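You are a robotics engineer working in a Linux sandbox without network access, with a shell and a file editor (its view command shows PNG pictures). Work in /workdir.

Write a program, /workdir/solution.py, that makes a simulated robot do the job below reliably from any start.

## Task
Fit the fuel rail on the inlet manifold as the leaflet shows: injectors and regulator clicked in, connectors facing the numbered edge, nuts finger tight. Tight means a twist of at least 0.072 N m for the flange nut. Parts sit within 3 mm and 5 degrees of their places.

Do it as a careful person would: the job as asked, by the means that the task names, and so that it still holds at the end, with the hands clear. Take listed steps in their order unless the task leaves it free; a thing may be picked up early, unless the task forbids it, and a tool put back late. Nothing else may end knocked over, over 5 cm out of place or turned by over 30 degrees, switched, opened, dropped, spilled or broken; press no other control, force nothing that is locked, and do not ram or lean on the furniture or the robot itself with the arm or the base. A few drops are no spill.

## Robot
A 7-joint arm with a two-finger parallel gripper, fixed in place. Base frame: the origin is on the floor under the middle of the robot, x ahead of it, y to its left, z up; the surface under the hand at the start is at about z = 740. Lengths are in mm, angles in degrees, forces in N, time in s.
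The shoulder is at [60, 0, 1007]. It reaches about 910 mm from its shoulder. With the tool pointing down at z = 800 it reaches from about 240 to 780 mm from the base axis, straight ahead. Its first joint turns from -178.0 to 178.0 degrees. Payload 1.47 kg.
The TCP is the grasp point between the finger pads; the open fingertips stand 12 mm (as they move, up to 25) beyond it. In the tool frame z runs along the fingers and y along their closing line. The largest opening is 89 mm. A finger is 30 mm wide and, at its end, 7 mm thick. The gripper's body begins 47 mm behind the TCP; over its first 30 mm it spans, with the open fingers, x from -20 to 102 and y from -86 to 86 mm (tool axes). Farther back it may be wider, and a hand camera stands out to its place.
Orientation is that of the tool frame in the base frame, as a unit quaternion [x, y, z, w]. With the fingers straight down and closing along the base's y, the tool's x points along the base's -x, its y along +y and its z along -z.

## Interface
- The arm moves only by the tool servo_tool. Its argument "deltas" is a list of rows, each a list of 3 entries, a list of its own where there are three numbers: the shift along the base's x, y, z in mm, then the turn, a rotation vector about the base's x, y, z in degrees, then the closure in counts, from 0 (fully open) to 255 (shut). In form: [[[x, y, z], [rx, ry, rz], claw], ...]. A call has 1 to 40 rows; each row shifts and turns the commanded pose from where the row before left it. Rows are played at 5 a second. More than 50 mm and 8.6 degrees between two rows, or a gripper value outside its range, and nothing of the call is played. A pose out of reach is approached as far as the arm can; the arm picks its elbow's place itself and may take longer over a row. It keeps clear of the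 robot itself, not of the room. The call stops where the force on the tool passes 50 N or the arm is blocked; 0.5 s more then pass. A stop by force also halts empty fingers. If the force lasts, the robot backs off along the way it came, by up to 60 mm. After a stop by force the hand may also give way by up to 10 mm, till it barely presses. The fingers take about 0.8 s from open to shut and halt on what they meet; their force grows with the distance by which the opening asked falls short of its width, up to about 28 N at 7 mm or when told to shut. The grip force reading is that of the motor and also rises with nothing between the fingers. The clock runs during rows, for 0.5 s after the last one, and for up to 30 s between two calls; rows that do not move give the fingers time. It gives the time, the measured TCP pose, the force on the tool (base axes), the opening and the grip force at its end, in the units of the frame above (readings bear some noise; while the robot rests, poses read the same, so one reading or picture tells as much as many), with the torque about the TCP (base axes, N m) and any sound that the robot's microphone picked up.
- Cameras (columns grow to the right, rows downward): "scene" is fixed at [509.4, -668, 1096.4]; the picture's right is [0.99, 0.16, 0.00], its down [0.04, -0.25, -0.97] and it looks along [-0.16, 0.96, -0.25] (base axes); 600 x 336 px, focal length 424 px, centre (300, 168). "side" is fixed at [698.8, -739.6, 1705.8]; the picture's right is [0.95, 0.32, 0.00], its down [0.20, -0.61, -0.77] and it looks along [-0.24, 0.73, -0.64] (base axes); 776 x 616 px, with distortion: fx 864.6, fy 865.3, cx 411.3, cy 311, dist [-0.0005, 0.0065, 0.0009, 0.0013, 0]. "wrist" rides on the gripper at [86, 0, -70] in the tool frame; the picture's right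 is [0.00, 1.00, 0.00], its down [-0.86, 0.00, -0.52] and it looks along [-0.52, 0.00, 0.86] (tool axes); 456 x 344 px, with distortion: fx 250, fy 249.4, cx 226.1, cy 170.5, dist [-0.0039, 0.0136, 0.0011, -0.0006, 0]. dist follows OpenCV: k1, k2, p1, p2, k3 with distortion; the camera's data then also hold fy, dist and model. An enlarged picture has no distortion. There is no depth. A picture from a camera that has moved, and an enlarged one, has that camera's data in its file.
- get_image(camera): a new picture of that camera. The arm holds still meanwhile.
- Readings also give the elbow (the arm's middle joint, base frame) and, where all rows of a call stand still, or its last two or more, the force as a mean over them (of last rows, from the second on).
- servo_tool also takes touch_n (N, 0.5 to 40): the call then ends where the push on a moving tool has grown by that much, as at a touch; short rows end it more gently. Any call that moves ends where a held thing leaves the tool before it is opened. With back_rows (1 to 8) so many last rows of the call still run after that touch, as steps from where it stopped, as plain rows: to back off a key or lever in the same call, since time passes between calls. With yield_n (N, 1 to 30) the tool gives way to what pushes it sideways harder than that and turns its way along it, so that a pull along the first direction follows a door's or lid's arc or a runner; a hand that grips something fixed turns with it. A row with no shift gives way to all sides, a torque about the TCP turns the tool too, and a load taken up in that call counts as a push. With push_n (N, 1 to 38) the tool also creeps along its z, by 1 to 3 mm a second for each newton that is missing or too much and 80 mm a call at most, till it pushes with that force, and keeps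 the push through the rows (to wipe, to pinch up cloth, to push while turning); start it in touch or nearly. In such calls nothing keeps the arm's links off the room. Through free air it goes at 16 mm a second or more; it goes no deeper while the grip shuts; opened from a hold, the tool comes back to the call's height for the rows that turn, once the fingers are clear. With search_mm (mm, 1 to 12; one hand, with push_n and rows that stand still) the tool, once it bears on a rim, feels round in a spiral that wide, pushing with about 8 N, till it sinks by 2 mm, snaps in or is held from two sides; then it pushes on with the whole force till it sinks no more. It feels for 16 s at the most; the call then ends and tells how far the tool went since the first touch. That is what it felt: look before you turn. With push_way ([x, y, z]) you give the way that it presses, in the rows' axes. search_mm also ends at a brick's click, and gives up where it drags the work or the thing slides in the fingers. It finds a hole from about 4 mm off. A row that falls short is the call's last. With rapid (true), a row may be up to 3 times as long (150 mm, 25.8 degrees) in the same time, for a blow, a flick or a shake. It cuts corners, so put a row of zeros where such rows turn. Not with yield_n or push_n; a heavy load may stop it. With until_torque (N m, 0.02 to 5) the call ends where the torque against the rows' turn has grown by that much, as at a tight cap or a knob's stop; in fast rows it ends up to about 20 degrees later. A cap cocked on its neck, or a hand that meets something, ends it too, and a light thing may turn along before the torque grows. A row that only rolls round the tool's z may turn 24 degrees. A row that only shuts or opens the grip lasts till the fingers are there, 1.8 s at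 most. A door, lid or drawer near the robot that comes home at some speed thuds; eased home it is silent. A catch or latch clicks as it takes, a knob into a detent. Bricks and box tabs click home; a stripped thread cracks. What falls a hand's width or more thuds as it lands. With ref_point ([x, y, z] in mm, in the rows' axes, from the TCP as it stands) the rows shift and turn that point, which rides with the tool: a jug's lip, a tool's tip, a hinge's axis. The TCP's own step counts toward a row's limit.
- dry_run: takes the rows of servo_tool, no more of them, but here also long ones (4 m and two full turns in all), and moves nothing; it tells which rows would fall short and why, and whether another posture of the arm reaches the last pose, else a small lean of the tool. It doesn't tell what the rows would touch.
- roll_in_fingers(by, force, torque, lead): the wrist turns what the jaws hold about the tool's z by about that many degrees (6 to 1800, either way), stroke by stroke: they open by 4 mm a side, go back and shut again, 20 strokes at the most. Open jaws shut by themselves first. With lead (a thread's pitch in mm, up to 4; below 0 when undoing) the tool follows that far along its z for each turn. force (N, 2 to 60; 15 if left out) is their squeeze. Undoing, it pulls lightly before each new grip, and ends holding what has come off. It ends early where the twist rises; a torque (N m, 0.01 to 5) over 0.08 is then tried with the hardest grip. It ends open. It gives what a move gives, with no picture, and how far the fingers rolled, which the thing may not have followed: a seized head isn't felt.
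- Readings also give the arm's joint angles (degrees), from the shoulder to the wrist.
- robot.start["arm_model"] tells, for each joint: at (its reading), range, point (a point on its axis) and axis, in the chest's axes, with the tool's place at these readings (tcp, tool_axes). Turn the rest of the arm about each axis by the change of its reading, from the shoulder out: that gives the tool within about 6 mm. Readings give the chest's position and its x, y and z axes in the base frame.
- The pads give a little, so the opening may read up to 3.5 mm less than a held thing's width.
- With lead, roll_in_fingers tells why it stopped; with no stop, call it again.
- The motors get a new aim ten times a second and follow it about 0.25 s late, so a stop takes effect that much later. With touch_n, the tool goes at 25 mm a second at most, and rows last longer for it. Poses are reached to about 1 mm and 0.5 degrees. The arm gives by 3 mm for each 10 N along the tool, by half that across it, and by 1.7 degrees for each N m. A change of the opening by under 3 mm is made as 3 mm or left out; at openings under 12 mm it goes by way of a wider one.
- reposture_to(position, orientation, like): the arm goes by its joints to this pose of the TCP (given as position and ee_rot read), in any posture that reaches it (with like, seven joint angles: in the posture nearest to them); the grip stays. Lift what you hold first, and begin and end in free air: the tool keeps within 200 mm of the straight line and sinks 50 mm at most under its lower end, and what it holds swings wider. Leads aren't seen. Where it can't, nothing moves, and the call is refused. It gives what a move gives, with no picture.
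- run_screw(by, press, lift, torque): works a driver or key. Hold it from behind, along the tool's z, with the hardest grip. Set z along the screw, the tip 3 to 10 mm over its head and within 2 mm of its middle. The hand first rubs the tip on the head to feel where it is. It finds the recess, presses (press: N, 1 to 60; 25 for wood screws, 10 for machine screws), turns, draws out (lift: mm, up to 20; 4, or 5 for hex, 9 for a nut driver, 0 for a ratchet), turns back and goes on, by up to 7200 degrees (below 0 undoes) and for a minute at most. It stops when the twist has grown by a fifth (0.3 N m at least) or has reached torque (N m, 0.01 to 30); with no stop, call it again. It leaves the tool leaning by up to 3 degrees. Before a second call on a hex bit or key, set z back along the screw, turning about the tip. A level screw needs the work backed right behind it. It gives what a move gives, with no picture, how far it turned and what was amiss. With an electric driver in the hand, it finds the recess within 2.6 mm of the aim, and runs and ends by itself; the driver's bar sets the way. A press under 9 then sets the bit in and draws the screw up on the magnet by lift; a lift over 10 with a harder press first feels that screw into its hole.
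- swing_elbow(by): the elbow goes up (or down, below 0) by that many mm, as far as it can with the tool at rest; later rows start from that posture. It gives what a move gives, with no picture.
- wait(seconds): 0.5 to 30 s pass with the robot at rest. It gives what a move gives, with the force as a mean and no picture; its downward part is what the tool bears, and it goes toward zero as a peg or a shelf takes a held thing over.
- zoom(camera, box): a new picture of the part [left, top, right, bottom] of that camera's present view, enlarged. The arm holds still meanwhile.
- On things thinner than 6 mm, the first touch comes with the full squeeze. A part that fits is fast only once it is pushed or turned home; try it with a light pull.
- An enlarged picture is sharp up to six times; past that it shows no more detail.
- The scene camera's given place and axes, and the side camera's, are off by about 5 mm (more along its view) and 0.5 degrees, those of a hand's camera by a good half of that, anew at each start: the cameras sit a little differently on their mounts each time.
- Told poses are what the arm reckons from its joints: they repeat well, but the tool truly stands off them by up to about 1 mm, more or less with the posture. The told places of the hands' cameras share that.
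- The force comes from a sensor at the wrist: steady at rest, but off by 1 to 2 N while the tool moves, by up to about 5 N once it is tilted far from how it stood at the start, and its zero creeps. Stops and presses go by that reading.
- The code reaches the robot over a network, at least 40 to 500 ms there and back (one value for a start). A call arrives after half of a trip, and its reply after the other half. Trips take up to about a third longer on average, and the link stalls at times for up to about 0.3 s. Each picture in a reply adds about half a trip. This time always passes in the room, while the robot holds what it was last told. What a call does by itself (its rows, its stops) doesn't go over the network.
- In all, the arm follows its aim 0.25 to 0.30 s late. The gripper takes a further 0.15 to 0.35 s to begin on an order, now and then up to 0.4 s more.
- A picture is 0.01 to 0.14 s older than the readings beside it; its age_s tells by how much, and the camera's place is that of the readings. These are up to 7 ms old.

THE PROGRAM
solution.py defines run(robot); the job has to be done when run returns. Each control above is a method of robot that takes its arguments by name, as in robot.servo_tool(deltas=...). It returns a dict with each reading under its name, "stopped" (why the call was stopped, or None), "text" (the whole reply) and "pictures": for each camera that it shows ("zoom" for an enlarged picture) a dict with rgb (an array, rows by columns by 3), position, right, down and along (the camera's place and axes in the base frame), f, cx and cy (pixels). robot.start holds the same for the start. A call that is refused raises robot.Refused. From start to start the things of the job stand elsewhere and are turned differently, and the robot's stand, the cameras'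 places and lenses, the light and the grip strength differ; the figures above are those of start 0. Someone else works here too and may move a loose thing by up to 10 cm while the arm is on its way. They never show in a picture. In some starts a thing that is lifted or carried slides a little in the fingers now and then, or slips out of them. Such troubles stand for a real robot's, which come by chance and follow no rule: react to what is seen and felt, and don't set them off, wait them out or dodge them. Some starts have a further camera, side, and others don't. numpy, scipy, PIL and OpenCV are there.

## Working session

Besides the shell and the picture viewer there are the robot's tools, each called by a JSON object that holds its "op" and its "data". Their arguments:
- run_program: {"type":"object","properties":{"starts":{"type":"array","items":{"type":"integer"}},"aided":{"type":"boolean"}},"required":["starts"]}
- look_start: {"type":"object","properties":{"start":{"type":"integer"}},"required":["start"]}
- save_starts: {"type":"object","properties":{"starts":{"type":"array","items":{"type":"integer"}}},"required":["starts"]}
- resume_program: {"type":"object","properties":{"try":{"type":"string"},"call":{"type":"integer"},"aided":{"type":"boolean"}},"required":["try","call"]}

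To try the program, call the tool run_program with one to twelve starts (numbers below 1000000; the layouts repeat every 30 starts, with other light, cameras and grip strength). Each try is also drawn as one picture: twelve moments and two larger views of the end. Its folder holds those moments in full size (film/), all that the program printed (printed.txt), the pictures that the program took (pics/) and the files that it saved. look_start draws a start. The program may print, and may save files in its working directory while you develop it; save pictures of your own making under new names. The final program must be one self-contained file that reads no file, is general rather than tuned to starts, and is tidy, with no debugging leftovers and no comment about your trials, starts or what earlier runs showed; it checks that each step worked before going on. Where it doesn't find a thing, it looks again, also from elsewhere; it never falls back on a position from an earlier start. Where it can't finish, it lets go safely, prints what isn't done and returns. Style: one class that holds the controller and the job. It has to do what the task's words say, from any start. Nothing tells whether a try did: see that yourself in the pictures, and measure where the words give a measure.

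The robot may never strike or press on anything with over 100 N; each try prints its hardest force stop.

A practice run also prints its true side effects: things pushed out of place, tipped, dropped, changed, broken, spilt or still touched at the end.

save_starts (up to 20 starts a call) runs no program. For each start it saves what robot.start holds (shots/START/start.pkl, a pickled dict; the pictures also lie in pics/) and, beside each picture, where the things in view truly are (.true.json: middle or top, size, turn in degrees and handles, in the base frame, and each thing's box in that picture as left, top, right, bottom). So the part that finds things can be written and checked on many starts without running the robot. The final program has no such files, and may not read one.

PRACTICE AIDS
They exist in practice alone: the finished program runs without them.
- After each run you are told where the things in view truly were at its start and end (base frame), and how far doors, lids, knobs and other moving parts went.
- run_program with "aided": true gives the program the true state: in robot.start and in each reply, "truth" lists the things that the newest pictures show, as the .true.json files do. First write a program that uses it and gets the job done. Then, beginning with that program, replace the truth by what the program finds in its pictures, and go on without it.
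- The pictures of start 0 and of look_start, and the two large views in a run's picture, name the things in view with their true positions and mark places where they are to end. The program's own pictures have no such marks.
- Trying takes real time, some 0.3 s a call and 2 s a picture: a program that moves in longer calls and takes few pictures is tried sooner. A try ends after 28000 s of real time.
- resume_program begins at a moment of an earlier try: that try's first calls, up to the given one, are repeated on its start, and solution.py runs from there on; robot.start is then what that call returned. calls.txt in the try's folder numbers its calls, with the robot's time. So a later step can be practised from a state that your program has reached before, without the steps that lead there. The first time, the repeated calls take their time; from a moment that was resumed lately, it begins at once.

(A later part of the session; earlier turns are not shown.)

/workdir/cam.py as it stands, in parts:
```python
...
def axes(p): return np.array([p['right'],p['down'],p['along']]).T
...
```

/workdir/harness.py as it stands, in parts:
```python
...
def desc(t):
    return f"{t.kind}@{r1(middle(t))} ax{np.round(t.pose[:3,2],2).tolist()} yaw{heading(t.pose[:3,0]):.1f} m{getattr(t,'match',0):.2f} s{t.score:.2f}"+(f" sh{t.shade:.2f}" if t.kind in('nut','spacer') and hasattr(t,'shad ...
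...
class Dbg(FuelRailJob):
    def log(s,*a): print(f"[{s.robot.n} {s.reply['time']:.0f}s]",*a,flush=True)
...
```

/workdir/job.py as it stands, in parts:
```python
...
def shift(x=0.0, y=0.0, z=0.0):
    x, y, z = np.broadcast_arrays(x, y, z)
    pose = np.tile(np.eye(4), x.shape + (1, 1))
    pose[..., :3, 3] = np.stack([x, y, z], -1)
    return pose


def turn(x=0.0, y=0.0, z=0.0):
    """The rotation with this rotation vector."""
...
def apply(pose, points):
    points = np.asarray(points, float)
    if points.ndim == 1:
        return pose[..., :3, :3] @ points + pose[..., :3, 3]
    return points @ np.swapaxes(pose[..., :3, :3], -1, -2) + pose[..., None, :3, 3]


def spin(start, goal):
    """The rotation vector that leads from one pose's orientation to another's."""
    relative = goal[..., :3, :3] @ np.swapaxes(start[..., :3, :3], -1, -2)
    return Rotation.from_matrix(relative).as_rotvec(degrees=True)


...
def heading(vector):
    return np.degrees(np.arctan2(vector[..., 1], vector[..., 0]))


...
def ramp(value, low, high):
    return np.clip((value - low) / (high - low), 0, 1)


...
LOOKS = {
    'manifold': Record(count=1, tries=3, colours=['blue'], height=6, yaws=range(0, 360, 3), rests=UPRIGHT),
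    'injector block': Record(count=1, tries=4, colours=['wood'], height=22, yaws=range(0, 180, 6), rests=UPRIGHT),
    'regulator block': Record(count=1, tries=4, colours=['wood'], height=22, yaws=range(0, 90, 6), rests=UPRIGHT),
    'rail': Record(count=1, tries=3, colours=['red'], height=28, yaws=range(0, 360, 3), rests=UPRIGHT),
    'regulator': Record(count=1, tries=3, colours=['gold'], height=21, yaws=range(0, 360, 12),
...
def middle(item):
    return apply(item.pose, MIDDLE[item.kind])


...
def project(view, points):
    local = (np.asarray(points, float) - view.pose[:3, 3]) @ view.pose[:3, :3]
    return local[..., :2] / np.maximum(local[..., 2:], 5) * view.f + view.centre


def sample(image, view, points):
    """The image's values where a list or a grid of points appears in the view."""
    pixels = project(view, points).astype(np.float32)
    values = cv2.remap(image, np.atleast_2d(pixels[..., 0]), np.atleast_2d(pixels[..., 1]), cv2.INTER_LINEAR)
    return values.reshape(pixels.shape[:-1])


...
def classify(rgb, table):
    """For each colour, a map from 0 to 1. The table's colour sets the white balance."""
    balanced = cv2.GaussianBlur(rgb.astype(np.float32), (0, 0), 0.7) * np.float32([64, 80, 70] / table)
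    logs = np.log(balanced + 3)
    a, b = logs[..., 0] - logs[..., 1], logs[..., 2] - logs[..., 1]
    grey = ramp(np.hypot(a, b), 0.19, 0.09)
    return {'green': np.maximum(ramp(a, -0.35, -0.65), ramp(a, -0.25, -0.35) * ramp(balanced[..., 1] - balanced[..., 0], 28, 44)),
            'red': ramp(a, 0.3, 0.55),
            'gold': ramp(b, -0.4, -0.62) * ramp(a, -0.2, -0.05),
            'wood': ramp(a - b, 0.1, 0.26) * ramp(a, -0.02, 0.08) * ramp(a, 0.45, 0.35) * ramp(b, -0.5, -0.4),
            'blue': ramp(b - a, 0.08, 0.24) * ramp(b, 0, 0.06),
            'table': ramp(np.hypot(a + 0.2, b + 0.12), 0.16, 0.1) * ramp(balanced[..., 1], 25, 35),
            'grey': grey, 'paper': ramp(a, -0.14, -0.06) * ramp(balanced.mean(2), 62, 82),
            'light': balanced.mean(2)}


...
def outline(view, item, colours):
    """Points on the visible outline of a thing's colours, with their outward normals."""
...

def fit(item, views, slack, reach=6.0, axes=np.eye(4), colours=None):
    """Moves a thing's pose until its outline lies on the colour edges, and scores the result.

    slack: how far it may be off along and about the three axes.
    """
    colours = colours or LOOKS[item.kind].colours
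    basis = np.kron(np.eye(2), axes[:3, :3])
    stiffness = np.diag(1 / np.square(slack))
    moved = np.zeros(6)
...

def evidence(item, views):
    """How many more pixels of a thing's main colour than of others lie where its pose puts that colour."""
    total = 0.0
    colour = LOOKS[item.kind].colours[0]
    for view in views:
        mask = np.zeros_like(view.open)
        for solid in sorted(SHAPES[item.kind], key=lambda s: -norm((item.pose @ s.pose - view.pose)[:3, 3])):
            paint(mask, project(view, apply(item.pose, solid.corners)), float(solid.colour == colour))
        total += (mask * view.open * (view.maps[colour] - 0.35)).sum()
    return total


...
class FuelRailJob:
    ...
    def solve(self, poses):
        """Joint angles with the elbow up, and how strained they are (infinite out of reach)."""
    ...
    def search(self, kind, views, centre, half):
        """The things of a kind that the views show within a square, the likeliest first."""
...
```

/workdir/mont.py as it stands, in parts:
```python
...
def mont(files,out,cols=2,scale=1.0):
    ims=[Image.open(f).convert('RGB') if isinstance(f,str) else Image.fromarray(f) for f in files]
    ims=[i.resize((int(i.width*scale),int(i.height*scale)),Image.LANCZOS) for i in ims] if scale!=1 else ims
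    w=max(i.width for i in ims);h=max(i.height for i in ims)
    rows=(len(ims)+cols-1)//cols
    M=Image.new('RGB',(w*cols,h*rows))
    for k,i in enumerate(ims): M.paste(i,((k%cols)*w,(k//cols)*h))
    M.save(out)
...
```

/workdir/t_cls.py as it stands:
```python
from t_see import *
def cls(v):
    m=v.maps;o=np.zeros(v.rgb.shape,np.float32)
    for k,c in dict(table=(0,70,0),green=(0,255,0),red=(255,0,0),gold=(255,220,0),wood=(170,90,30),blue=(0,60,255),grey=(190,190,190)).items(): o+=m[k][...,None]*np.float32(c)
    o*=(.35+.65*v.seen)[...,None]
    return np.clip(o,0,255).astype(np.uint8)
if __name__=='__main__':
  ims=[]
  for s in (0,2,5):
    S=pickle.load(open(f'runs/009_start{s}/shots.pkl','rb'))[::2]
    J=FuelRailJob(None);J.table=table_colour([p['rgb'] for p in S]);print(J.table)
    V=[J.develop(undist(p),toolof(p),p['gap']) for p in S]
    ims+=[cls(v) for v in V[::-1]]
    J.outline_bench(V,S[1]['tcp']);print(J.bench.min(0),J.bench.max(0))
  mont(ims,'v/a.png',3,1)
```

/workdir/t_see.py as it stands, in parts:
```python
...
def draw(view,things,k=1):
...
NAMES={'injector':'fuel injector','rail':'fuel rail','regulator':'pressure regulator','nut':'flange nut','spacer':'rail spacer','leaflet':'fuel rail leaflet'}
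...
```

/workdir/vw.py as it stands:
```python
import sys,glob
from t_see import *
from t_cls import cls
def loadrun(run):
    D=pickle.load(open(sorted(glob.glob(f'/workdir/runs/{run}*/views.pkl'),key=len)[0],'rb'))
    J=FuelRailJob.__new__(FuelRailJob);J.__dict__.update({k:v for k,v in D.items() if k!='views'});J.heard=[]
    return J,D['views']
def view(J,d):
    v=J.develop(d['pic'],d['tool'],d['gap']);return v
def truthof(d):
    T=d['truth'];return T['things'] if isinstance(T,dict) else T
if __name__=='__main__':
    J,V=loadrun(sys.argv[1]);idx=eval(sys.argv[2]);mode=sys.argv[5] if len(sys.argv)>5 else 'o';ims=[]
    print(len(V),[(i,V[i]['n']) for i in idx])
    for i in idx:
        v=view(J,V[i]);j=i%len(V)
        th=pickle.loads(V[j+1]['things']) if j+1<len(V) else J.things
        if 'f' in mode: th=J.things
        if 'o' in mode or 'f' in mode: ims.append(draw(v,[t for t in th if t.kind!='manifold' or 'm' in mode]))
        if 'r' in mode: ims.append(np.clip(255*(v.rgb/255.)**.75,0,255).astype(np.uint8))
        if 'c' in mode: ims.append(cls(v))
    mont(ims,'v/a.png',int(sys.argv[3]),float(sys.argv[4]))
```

```bash
cd /workdir; python3 - <<'EOF'
from vw import *
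J,V=loadrun('013_start7')
print([(i,d['n']) for i,d in enumerate(V)][13:45])
EOF
python3 vw.py 013_start7 "[15,16,17,18,19,20,21,22,23,29,30,31]" 4 0.9 o
```

```text
[(13, 31), (14, 34), (15, 38), (16, 41), (17, 47), (18, 51), (19, 68), (20, 70), (21, 76), (22, 80), (23, 83), (24, 106), (25, 109), (26, 112), (27, 118), (28, 121), (29, 148), (30, 150), (31, 156), (32, 159), (33, 162), (34, 165), (35, 168), (36, 170), (37, 172), (38, 174), (39, 177), (40, 179), (41, 185), (42, 194), (43, 197), (44, 203)]
76 [(15, 38), (16, 41), (17, 47), (18, 51), (19, 68), (20, 70), (21, 76), (22, 80), (23, 83), (29, 148), (30, 150), (31, 156)]
```

View /workdir/v/a.png

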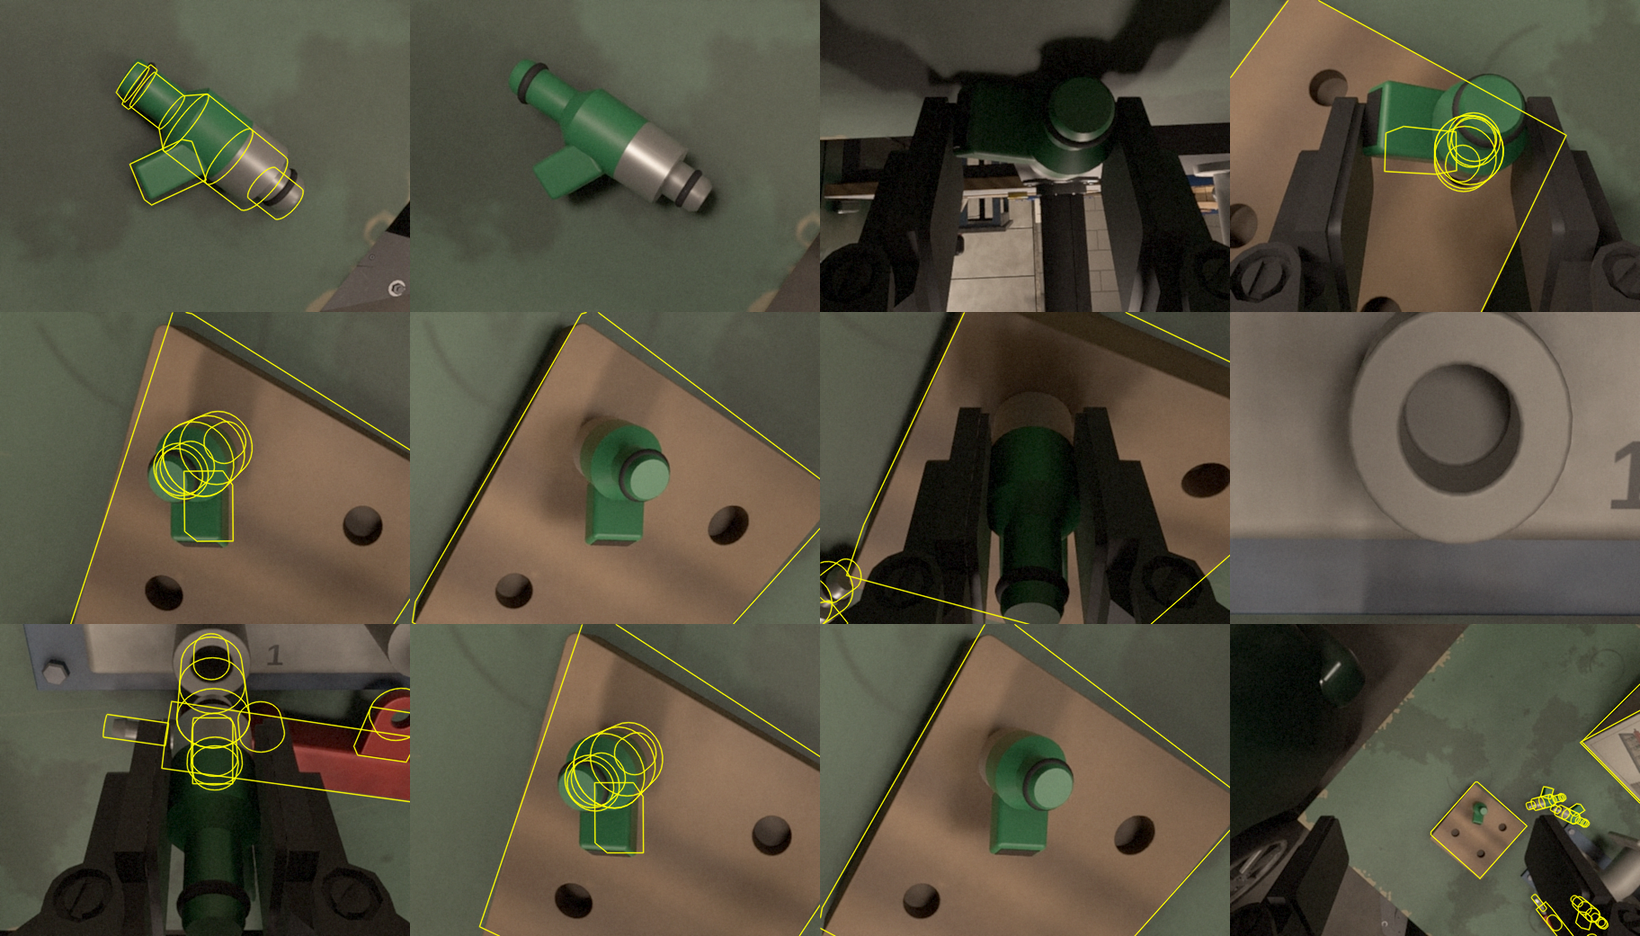

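```bash
cd /workdir; cat t_cls.py | head -20; cat > t_st.py <<'EOF'
from vw import *
from harness import desc,r1
ims=[]
for run in ['013_start7','013_start3','013_start9','013_start12']:
    J,V=loadrun(run)
    for i,d in enumerate(V[:-1]):
        th=pickle.loads(d['things']);th2=pickle.loads(V[i+1]['things'])
        c=[t for t in th if t.kind=='injector' and t.fixed and t.pose[2,3]<760]
        if c and d['gap']>80 and V[i+1]['gap']>80 and d['pic']['f']>400 and V[i+1]['pic']['f']>400 and V[i+1]['n']-d['n']<4 and abs(V[i+1]['tool'][2,3]-d['tool'][2,3])<2:
            W=[view(J,d),view(J,V[i+1])];t=c[0];a=desc(t)
            fit(t,W,(5,5,3,5,5,30))
            T=[x for x in truthof(d) if x['name']=='fuel injector' and x['centre'][2]>770 and norm(np.array(x['centre'][:2])-middle(t)[:2])<20]
            print(run,i,a,'->',desc(t),[(x['centre'],x.get('turn_deg',x.get('turn'))) for x in T])
            if len(ims)<12 and i<26: ims+=[draw(W[0],[t]),cls(W[0]),draw(W[1],[t])]
mont([m[60:290,110:350] for m in ims],'v/a.png',6,1.1)
print(T[0] if T else '')
EOF
python3 t_st.py
```

```text
from t_see import *
def cls(v):
    m=v.maps;o=np.zeros(v.rgb.shape,np.float32)
    for k,c in dict(table=(0,70,0),green=(0,255,0),red=(255,0,0),gold=(255,220,0),wood=(170,90,30),blue=(0,60,255),grey=(190,190,190)).items(): o+=m[k][...,None]*np.float32(c)
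    o*=(.35+.65*v.seen)[...,None]
    return np.clip(o,0,255).astype(np.uint8)
if __name__=='__main__':
  ims=[]
  for s in (0,2,5):
    S=pickle.load(open(f'runs/009_start{s}/shots.pkl','rb'))[::2]
    J=FuelRailJob(None);J.table=table_colour([p['rgb'] for p in S]);print(J.table)
    V=[J.develop(undist(p),toolof(p),p['gap']) for p in S]
    ims+=[cls(v) for v in V[::-1]]
    J.outline_bench(V,S[1]['tcp']);print(J.bench.min(0),J.bench.max(0))
  mont(ims,'v/a.png',3,1)
013_start7 19 injector@[533.0, 321.0, 784.2] ax[-0.0, 0.0, 1.0] yaw-60.2 m0.00 s1.00 -> injector@[530.4, 322.0, 786.1] ax[0.02, 0.02, 1.0] yaw-63.6 m0.00 s0.45 [([524.0, 318.0, 783.0], None)]
013_start7 29 injector@[531.0, 320.0, 785.6] ax[-0.0, -0.01, 1.0] yaw-59.8 m0.00 s1.00 -> injector@[528.9, 320.1, 787.8] ax[0.04, 0.06, 1.0] yaw-67.3 m0.00 s0.28 [([522.0, 317.0, 783.0], None)]
013_start7 61 injector@[472.7, 262.4, 783.5] ax[-0.0, -0.0, 1.0] yaw15.0 m0.00 s1.00 -> injector@[471.1, 261.5, 784.9] ax[-0.03, -0.01, 1.0] yaw13.4 m0.00 s0.41 [([473.0, 253.0, 783.0], None)]
013_start3 19 injector@[462.3, 475.8, 784.8] ax[-0.0, -0.0, 1.0] yaw164.9 m0.00 s1.00 -> injector@[465.7, 477.3, 785.1] ax[0.0, -0.12, 0.99] yaw165.7 m0.00 s0.32 [([468.0, 483.0, 783.0], None)]
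013_start3 36 injector@[527.0, 482.2, 782.6] ax[-0.0, -0.0, 1.0] yaw-44.8 m0.00 s1.00 -> injector@[521.9, 476.8, 780.0] ax[0.18, 0.28, 0.94] yaw-52.7 m0.00 s0.27 [([517.0, 476.0, 783.0], None)]
013_start3 53 injector@[471.6, 418.2, 783.9] ax[0.0, -0.0, 1.0] yaw15.2 m0.00 s1.00 -> injector@[473.0, 417.7, 784.5] ax[-0.02, -0.01, 1.0] yaw9.5 m0.00 s0.50 [([475.0, 409.0, 783.0], None)]
013_start9 63 injector@[145.5, 573.0, 782.9] ax[-0.0, -0.0, 1.0] yaw15.1 m0.00 s1.00 -> injector@[144.6, 569.5, 783.3] ax[-0.14, 0.16, 0.98] yaw7.6 m0.00 s0.25 [([145.0, 564.0, 783.0], None)]
013_start12 20 injector@[423.5, 261.5, 784.3] ax[0.0, 0.0, 1.0] yaw30.0 m0.00 s1.00 -> injector@[424.1, 261.7, 784.9] ax[-0.02, -0.02, 1.0] yaw25.0 m0.00 s0.50 [([427.0, 254.0, 783.0], None)]
013_start12 57 injector@[485.5, 262.2, 786.8] ax[0.0, -0.0, 1.0] yaw105.0 m0.00 s1.00 -> injector@[488.5, 264.5, 795.0] ax[0.08, -0.1, 0.99] yaw102.2 m0.00 s0.16 [([488.0, 266.0, 791.0], None)]
{'name': 'fuel injector', 'centre': [488.0, 266.0, 791.0], 'size': [21.0, 37.0, 67.0], 'yaw': -84.0, 'tilt': 24, 'foot_top_z': [752.0, 830.0]}
```

View /workdir/v/a.png

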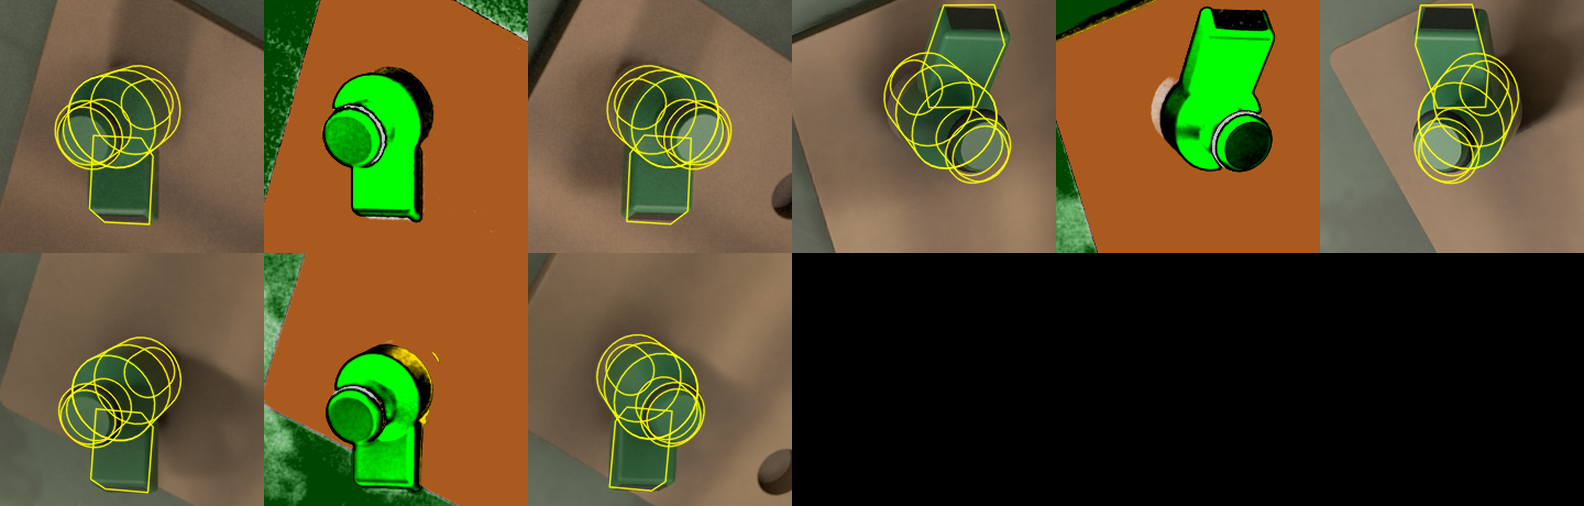

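```bash
cd /workdir; cat > t_fit.py <<'EOF'
from vw import *
from harness import desc,r1
def pairs(runs):
  for run in runs:
    J,V=loadrun(run)
    for i,d in enumerate(V[:-1]):
        if d['gap']>80 and V[i+1]['gap']>80 and d['pic']['f']>400 and V[i+1]['pic']['f']>400 and V[i+1]['n']-d['n']<4 and norm(spin(V[i+1]['tool'],d['tool']))<2 and abs(V[i+1]['tool'][2,3]-d['tool'][2,3])<25 and norm((V[i+1]['tool']-d['tool'])[:3,3])<150:
            W=[view(J,d),view(J,V[i+1])];th=pickle.loads(d['things'])
            c=[t for t in th if t.kind in ('injector','regulator','nut','spacer')]
            t=min(c,key=lambda t:sum(norm(project(v,middle(t))-np.array(v.rgb.shape[1::-1])/2) for v in W))
            T=[x for x in truthof(d) if x['name']==NAMES[t.kind] and norm(np.array(x['centre'][:2])-middle(t)[:2])<25]
            J.things=th
            yield run,i,J,W,t,(T[0] if T else None)
if __name__=='__main__':
  ims=[]
  for run,i,J,W,t,T in pairs(['013_start7','013_start3','013_start9','013_start12']):
    print(run,i,t.fixed,T and {k:T[k] for k in T if k in('centre','yaw','tilt','size')})
    if not t.fixed and len(ims)<12 and i%2==1:
        v=W[0];bal=cv2.GaussianBlur(v.rgb.astype(np.float32),(0,0),.7)*np.float32([64,80,70]/J.table);l=np.log(bal+3);a=l[...,0]-l[...,1]
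        ims+=[np.clip(255*(v.rgb/255.)**.7,0,255).astype(np.uint8),np.dstack([np.clip(128-160*(a+.2),0,255).astype(np.uint8)]*3)]
  mont([m[40:300,90:370] for m in ims],'v/a.png',6,1)
EOF
python3 t_fit.py
```

```text
013_start7 15 False {'centre': [363.0, 204.0, 750.0], 'size': [21.0, 37.0, 67.0], 'yaw': 89.0, 'tilt': 90}
013_start7 19 True {'centre': [524.0, 318.0, 783.0], 'size': [21.0, 37.0, 67.0], 'yaw': -62.0, 'tilt': 0}
013_start7 25 False {'centre': [386.0, 352.0, 750.0], 'size': [21.0, 37.0, 67.0], 'yaw': -111.0, 'tilt': 90}
013_start7 29 True {'centre': [522.0, 317.0, 783.0], 'size': [21.0, 37.0, 67.0], 'yaw': -63.0, 'tilt': 0}
013_start7 39 False {'centre': [622.0, 238.0, 750.0], 'size': [21.0, 37.0, 67.0], 'yaw': 57.0, 'tilt': 90}
013_start7 42 False {'centre': [407.0, 471.0, 750.0], 'size': [21.0, 37.0, 67.0], 'yaw': 27.0, 'tilt': 90}
013_start7 45 False {'centre': [409.0, 472.0, 750.0], 'size': [21.0, 37.0, 67.0], 'yaw': 28.0, 'tilt': 90}
013_start7 57 False {'centre': [409.0, 472.0, 750.0], 'size': [21.0, 37.0, 67.0], 'yaw': 27.0, 'tilt': 90}
013_start7 61 True {'centre': [473.0, 253.0, 783.0], 'size': [21.0, 37.0, 67.0], 'yaw': 16.0, 'tilt': 0}
013_start7 74 False {'centre': [401.0, -464.0, 754.0], 'size': [21.0, 37.0, 67.0], 'yaw': 138.0, 'tilt': 62}
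013_start3 15 False {'centre': [358.0, 483.0, 750.0], 'size': [21.0, 37.0, 67.0], 'yaw': 67.0, 'tilt': 90}
013_start3 19 True {'centre': [468.0, 483.0, 783.0], 'size': [21.0, 37.0, 67.0], 'yaw': 163.0, 'tilt': 0}
013_start3 29 False {'centre': [629.0, 493.0, 750.0], 'size': [21.0, 37.0, 67.0], 'yaw': 118.0, 'tilt': 90}
013_start3 32 False {'centre': [407.0, -315.0, 750.0], 'size': [21.0, 37.0, 67.0], 'yaw': -61.0, 'tilt': 90}
013_start3 36 True {'centre': [517.0, 476.0, 783.0], 'size': [21.0, 37.0, 67.0], 'yaw': -45.0, 'tilt': 4}
013_start3 46 False {'centre': [604.0, 446.0, 750.0], 'size': [21.0, 37.0, 67.0], 'yaw': 104.0, 'tilt': 90}
013_start3 49 False {'centre': [438.0, -341.0, 750.0], 'size': [21.0, 37.0, 67.0], 'yaw': -46.0, 'tilt': 90}
013_start3 53 True {'centre': [475.0, 409.0, 783.0], 'size': [21.0, 37.0, 67.0], 'yaw': 13.0, 'tilt': 0}
013_start9 16 False {'centre': [153.0, 510.0, 750.0], 'size': [21.0, 37.0, 67.0], 'yaw': 73.0, 'tilt': 90}
013_start9 19 False {'centre': [184.0, 410.0, 750.0], 'size': [21.0, 37.0, 67.0], 'yaw': 42.0, 'tilt': 90}
013_start9 31 False {'centre': [185.0, 409.0, 750.0], 'size': [21.0, 37.0, 67.0], 'yaw': 43.0, 'tilt': 90}
013_start9 41 False {'centre': [194.0, 326.0, 750.0], 'size': [21.0, 37.0, 67.0], 'yaw': 41.0, 'tilt': 90}
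013_start9 53 False {'centre': [175.0, 395.0, 750.0], 'size': [21.0, 37.0, 67.0], 'yaw': -110.0, 'tilt': 90}
013_start9 56 False {'centre': [85.0, 526.0, 750.0], 'size': [21.0, 37.0, 67.0], 'yaw': -161.0, 'tilt': 90}
013_start9 59 False {'centre': [591.0, -43.0, 750.0], 'size': [21.0, 37.0, 67.0], 'yaw': -161.0, 'tilt': 90}
013_start9 63 True {'centre': [145.0, 564.0, 783.0], 'size': [21.0, 37.0, 67.0], 'yaw': 13.0, 'tilt': 0}
013_start12 16 False {'centre': [500.0, 411.0, 750.0], 'size': [21.0, 37.0, 67.0], 'yaw': -7.0, 'tilt': 90}
013_start12 20 True {'centre': [427.0, 254.0, 783.0], 'size': [21.0, 37.0, 67.0], 'yaw': 28.0, 'tilt': 0}
013_start12 33 False {'centre': [370.0, -445.0, 754.0], 'size': [21.0, 37.0, 67.0], 'yaw': -64.0, 'tilt': 62}
013_start12 43 False {'centre': [370.0, -445.0, 754.0], 'size': [21.0, 37.0, 67.0], 'yaw': -64.0, 'tilt': 62}
013_start12 53 False {'centre': [370.0, -445.0, 754.0], 'size': [21.0, 37.0, 67.0], 'yaw': -64.0, 'tilt': 62}
013_start12 57 True {'centre': [488.0, 266.0, 791.0], 'size': [21.0, 37.0, 67.0], 'yaw': -84.0, 'tilt': 24}
```

View /workdir/v/a.png

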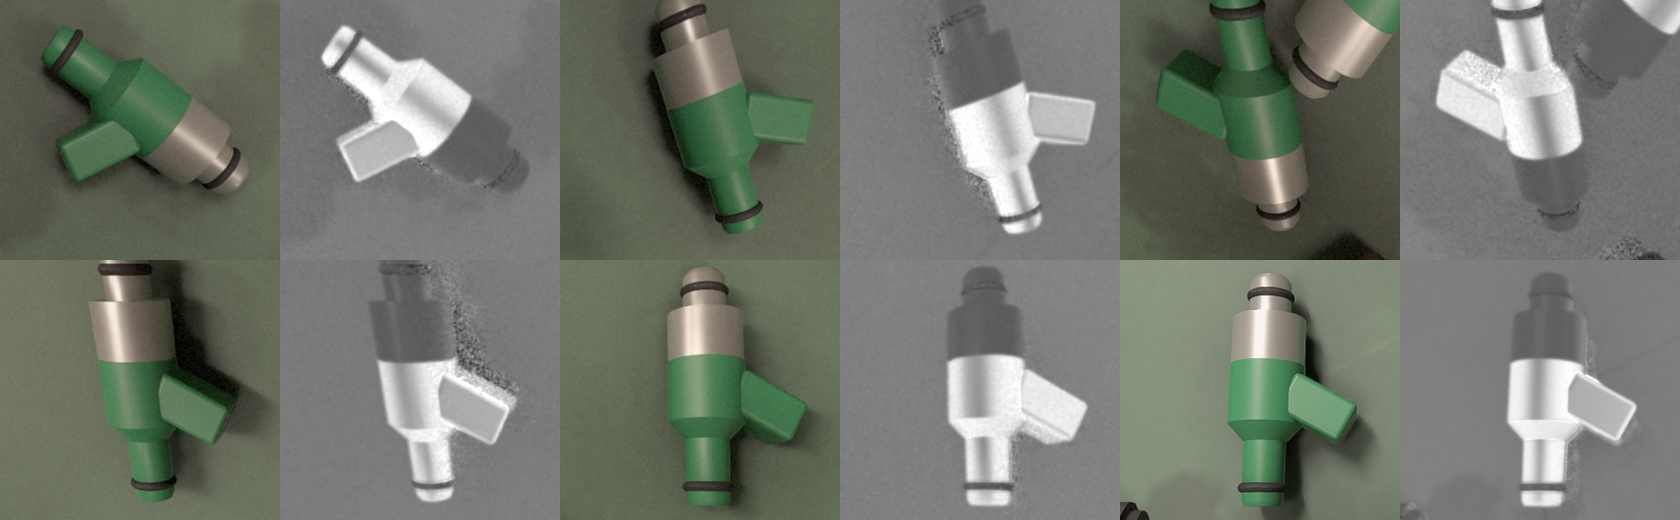

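```bash
cd /workdir; python3 - <<'EOF'
s=open('job.py').read()
def rep(a,b):
    global s
    assert s.count(a)==1,(s.count(a),a)
    s=s.replace(a,b)
rep("""            'light': balanced.mean(2)}""","""            'light': balanced.mean(2),
            'green tint': -a, 'grey tint': a, 'red tint': a, 'gold tint': a - 2 * b}""")
i=s.index("def fit(item, views");j=s.index("def evidence(")
s=s[:i]+'''def colour_edges(profiles):
    """Where along each profile a colour map ends, and how clearly."""
    sums = np.cumsum(profiles - 0.5, axis=1) - 0.002 * abs(np.arange(41) - 20)
    peak = sums.max(1)
    return sums.argmax(1) + 0.5, ramp(peak, 0, 4) * ramp(peak - sums[:, -1], 0, 4)


def tint_edges(profiles):
    """Where along each profile a tint falls most steeply, and how clearly."""
    fall = -np.gradient(cv2.GaussianBlur(profiles, (9, 3), 1.5), axis=1) * np.hanning(61)[10:-10]
    crest = np.maximum(fall - 0.6 * fall.max(1, keepdims=True), 0) + 1e-9
    return crest @ np.arange(41) / crest.sum(1), ramp(fall.max(1), 0.004, 0.02)


def fit(item, views, slack, reach=6.0, axes=np.eye(4), colours=None, sharp=False):
    """Moves a thing's pose until its outline lies on the colour edges, and scores the result.

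    slack: how far it may be off along and about the three axes. sharp: for close views.
    """
    colours = colours or LOOKS[item.kind].colours
    basis = np.kron(np.eye(2), axes[:3, :3])
    stiffness = np.diag(1 / np.square(slack))
    moved = np.zeros(6)
    item.score = 0.0
    for span in np.geomspace(reach, max(1.5, reach / 5), 9):
        centre = middle(item)
        rows, errors, weights, scores = [], [], [], []
        for view in views:
            pixel = norm(centre - view.pose[:3, 3]) / view.f
            steps = np.linspace(-1, 1, 41) * max(span, 2.5 * pixel)
            for colour, points, normals in outline(view, item, colours):
                profiles = sample(view.maps[colour + ' tint' * sharp], view, points[:, None] + normals[:, None] * steps[:, None])
                edges, quality = tint_edges(profiles) if sharp else colour_edges(profiles)
                share = 1.0 if colour == colours[0] else 0.3
                rows.append(np.hstack([normals, np.radians(np.cross(points - centre, normals))]) @ basis)
                errors.append(np.interp(edges, np.arange(41), steps))
                inliers = quality / (1 + (errors[-1] / (0.4 * steps[-1])) ** 2)
                weights.append(share * inliers / (0.5 + pixel) ** 2)
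                if share == 1:
                    scores.append(inliers if sharp else profiles[:, :18].mean(1) - profiles[:, 23:].mean(1))
        if not scores:
            break
        rows, errors, weights = np.vstack(rows), np.concatenate(errors), np.concatenate(weights)
        step = np.linalg.solve(rows.T * weights @ rows + stiffness, rows.T @ (weights * errors) - stiffness @ moved)
        moved += step
        step = basis @ step
        item.pose = shift(*(centre + step[:3])) @ turn(*step[3:]) @ shift(*-centre) @ item.pose
        item.score = float(np.concatenate(scores).mean())
    return item


'''+s[j:]
open('job.py','w').write(s)
EOF
cat > t_fit2.py <<'EOF'
from t_fit import *
import copy
def terrs(t,T):
    c=apply(t.pose,(0,-8.1,33.5));yaw=heading(t.pose[:3,0]) if t.fixed else heading(t.pose[:3,2])+90
    return f"d{r1(c-T['centre'])} tilt {np.degrees(np.arccos(t.pose[2,2]))-T['tilt']:.1f} yaw {(yaw-T['yaw']+90)%180-90:.1f} roll {np.degrees(np.arcsin(-t.pose[2,1])):.0f} s{t.score:.2f}"
ims=[];k=0
for run,i,J,W,t,T in pairs(['013_start7','013_start3','013_start9','013_start12']):
    if T['tilt'] not in (0,90,4): continue
    if not t.fixed:
        F=J.search('injector',W,middle(t),60);t=min(F,key=lambda x:norm(middle(x)-middle(t)))
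    else:
        for v in W: v.open=v.seen
        t.pose=shift(*t.pose[:2,3],750.5)@turn(z=heading(t.pose[:3,0]))
        fit(t,W,(5,5,.05,.01,.01,20),colours=['green'])
    a=terrs(t,T)
    fit(t,W,(5,5,3,10,10,20),reach=2.5,sharp=True,colours=['green'] if t.fixed else None)
    print(run[9:],i,'S' if t.fixed else 'L',a,'|',terrs(t,T))
    k+=1
    if k%3==0 and len(ims)<8: ims.append(draw(W[0],[t],2)[80:600,200:720])
mont(ims,'v/a.png',4,.8)
EOF
python3 t_fit2.py
```

```text
7 15 L d[-0.2, 0.5, 1.8] tilt 2.3 yaw -0.2 roll -2 s0.76 | d[-0.3, 0.6, 2.0] tilt 2.7 yaw -0.6 roll -4 s0.79
7 19 S d[-0.5, 0.5, 1.0] tilt 0.0 yaw 0.4 roll 0 s0.43 | d[-0.5, 0.9, 2.2] tilt 0.2 yaw -1.1 roll -0 s0.73
7 25 L d[-1.1, -0.2, 1.3] tilt 1.8 yaw -0.4 roll -1 s0.75 | d[-1.1, -0.2, 1.6] tilt 2.2 yaw -0.1 roll -0 s0.79
7 29 S d[-0.0, 0.5, 1.0] tilt 0.0 yaw 4.7 roll 0 s0.33 | d[-0.1, 0.9, 3.4] tilt 0.1 yaw 2.1 roll 0 s0.73
7 39 L d[0.3, 1.0, 0.8] tilt -1.4 yaw -0.5 roll -4 s0.76 | d[0.4, 0.9, 0.9] tilt -1.9 yaw -0.6 roll -4 s0.79
7 42 L d[0.3, 1.7, 0.6] tilt 3.1 yaw 0.3 roll -9 s0.73 | d[0.3, 1.8, 0.9] tilt 5.2 yaw -0.2 roll -10 s0.77
7 45 L d[-0.3, 1.6, 1.6] tilt 1.4 yaw -0.4 roll -3 s0.83 | d[-0.1, 1.6, 1.9] tilt 2.4 yaw -1.0 roll -4 s0.86
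7 57 L d[-0.5, 0.9, 1.0] tilt 2.5 yaw 0.1 roll -7 s0.74 | d[-0.4, 0.9, 1.3] tilt 4.5 yaw -0.4 roll -7 s0.78
7 61 S d[-0.3, 0.6, 1.0] tilt 0.0 yaw -1.8 roll -0 s0.39 | d[-0.5, 0.7, 1.6] tilt 0.1 yaw -3.4 roll -0 s0.76
3 15 L d[0.6, 1.3, 1.1] tilt 4.0 yaw -0.2 roll -4 s0.75 | d[0.7, 1.4, 1.1] tilt 4.4 yaw -0.7 roll -6 s0.78
3 19 S d[-0.5, 1.1, 1.0] tilt 0.0 yaw 3.9 roll 0 s0.36 | d[-0.6, 1.0, 2.2] tilt 0.2 yaw 4.7 roll -0 s0.79
3 29 L d[-0.7, 0.2, 1.5] tilt 6.4 yaw 0.3 roll -8 s0.72 | d[-0.7, 0.2, 1.1] tilt 5.3 yaw 0.4 roll -8 s0.75
3 32 L d[1.0, 0.0, 1.5] tilt 1.5 yaw -0.8 roll -4 s0.79 | d[1.0, -0.1, 1.5] tilt 2.1 yaw -1.2 roll -5 s0.83
3 36 S d[-0.2, 0.3, 1.0] tilt -4.0 yaw -2.3 roll -0 s0.30 | d[-0.1, 0.8, 2.5] tilt 0.0 yaw -3.6 roll -4 s0.78
3 46 L d[-0.3, 0.8, 1.8] tilt 5.4 yaw 0.5 roll -5 s0.73 | d[-0.4, 0.8, 1.5] tilt 4.8 yaw 0.3 roll -6 s0.74
3 49 L d[1.6, -0.5, 0.6] tilt -1.3 yaw 0.2 roll -3 s0.77 | d[1.7, -0.5, 0.5] tilt -1.7 yaw 0.0 roll -3 s0.76
3 53 S d[-0.8, 0.7, 1.0] tilt 0.0 yaw -2.6 roll -0 s0.48 | d[-0.9, 0.7, 1.7] tilt 0.2 yaw -3.9 roll 0 s0.75
9 16 L d[-0.8, -0.8, 0.8] tilt -1.0 yaw 0.3 roll -4 s0.78 | d[-0.8, -0.8, 0.8] tilt -1.6 yaw 0.3 roll -4 s0.81
9 19 L d[-0.6, -0.3, 1.7] tilt 5.8 yaw 0.6 roll -5 s0.72 | d[-0.5, -0.3, 1.7] tilt 4.8 yaw 0.1 roll -5 s0.79
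9 31 L d[-0.5, 0.1, 2.2] tilt 5.3 yaw -0.3 roll -3 s0.73 | d[-0.3, 0.1, 2.3] tilt 4.9 yaw -0.7 roll -4 s0.80
9 41 L d[-0.9, 0.4, 2.4] tilt 1.6 yaw -0.4 roll -1 s0.66 | d[-0.7, 0.4, 2.2] tilt -0.5 yaw -0.6 roll -2 s0.68
9 53 L d[-0.2, -0.3, 0.5] tilt 3.7 yaw -0.7 roll -10 s0.73 | d[-0.2, -0.3, 0.7] tilt 4.0 yaw -0.6 roll -10 s0.78
9 56 L d[-1.0, 0.1, 4.8] tilt 1.8 yaw 0.2 roll 20 s0.68 | d[-0.9, -0.0, 4.6] tilt 3.1 yaw 0.7 roll 17 s0.71
9 59 L d[-0.8, -0.2, 1.7] tilt 1.8 yaw -0.4 roll -2 s0.80 | d[-0.8, -0.1, 1.8] tilt 2.2 yaw -0.4 roll -3 s0.80
9 63 S d[-1.4, -0.7, 1.0] tilt 0.0 yaw -0.6 roll -0 s0.32 | d[-1.8, -0.8, 1.6] tilt 0.4 yaw -3.5 roll -0 s0.77
12 16 L d[-0.7, -0.1, 0.7] tilt -1.3 yaw -0.3 roll -4 s0.81 | d[-0.7, -0.0, 0.6] tilt -2.2 yaw -0.4 roll -4 s0.82
12 20 S d[0.3, 0.1, 1.0] tilt 0.0 yaw -2.2 roll -0 s0.47 | d[0.1, 0.2, 1.5] tilt 0.1 yaw -3.7 roll -0 s0.79
```

```bash
cd /workdir; cat > t_fit3.py <<'EOF'
from t_fit import *
ims=[]
for run,i,J,W,t,T in pairs(['013_start3','013_start12']):
    if not t.fixed or T['tilt']>0 or len(ims)>=6: continue
    for v in W: v.open=v.seen
    t.pose=shift(*t.pose[:2,3],749.7)@turn(z=T['yaw'])
    fit(t,W,(5,5,.05,.01,.01,.01),colours=['green'])
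    fit(t,W,(5,5,.05,.01,.01,.01),reach=2.5,sharp=True,colours=['green'])
    for v in W:
        k=4;im=cv2.resize(np.clip(128+200*(v.maps['green tint']-.1),0,255).astype(np.uint8),None,fx=k,fy=k,interpolation=cv2.INTER_CUBIC)
        im=cv2.resize(np.clip(255*(v.rgb/255.)**.6,0,255).astype(np.uint8),None,fx=k,fy=k,interpolation=cv2.INTER_CUBIC)
        for c,p,n in outline(v,t,['green']):
            for u in (project(v,p)+.5)*k-.5: cv2.circle(im,np.int32(np.round(u)).tolist(),2,(255,255,0),-1)
        u=np.int32(project(v,apply(t.pose,(0,-8,48)))*k);ims.append(im[max(u[1]-380,0):u[1]+380,u[0]-280:u[0]+280])
mont([cv2.resize(m,(560,760)) if m.shape[:2]!=(760,560) else m for m in ims],'v/a.png',6,.5)
EOF
python3 t_fit3.py
```

```text
(no output)
```

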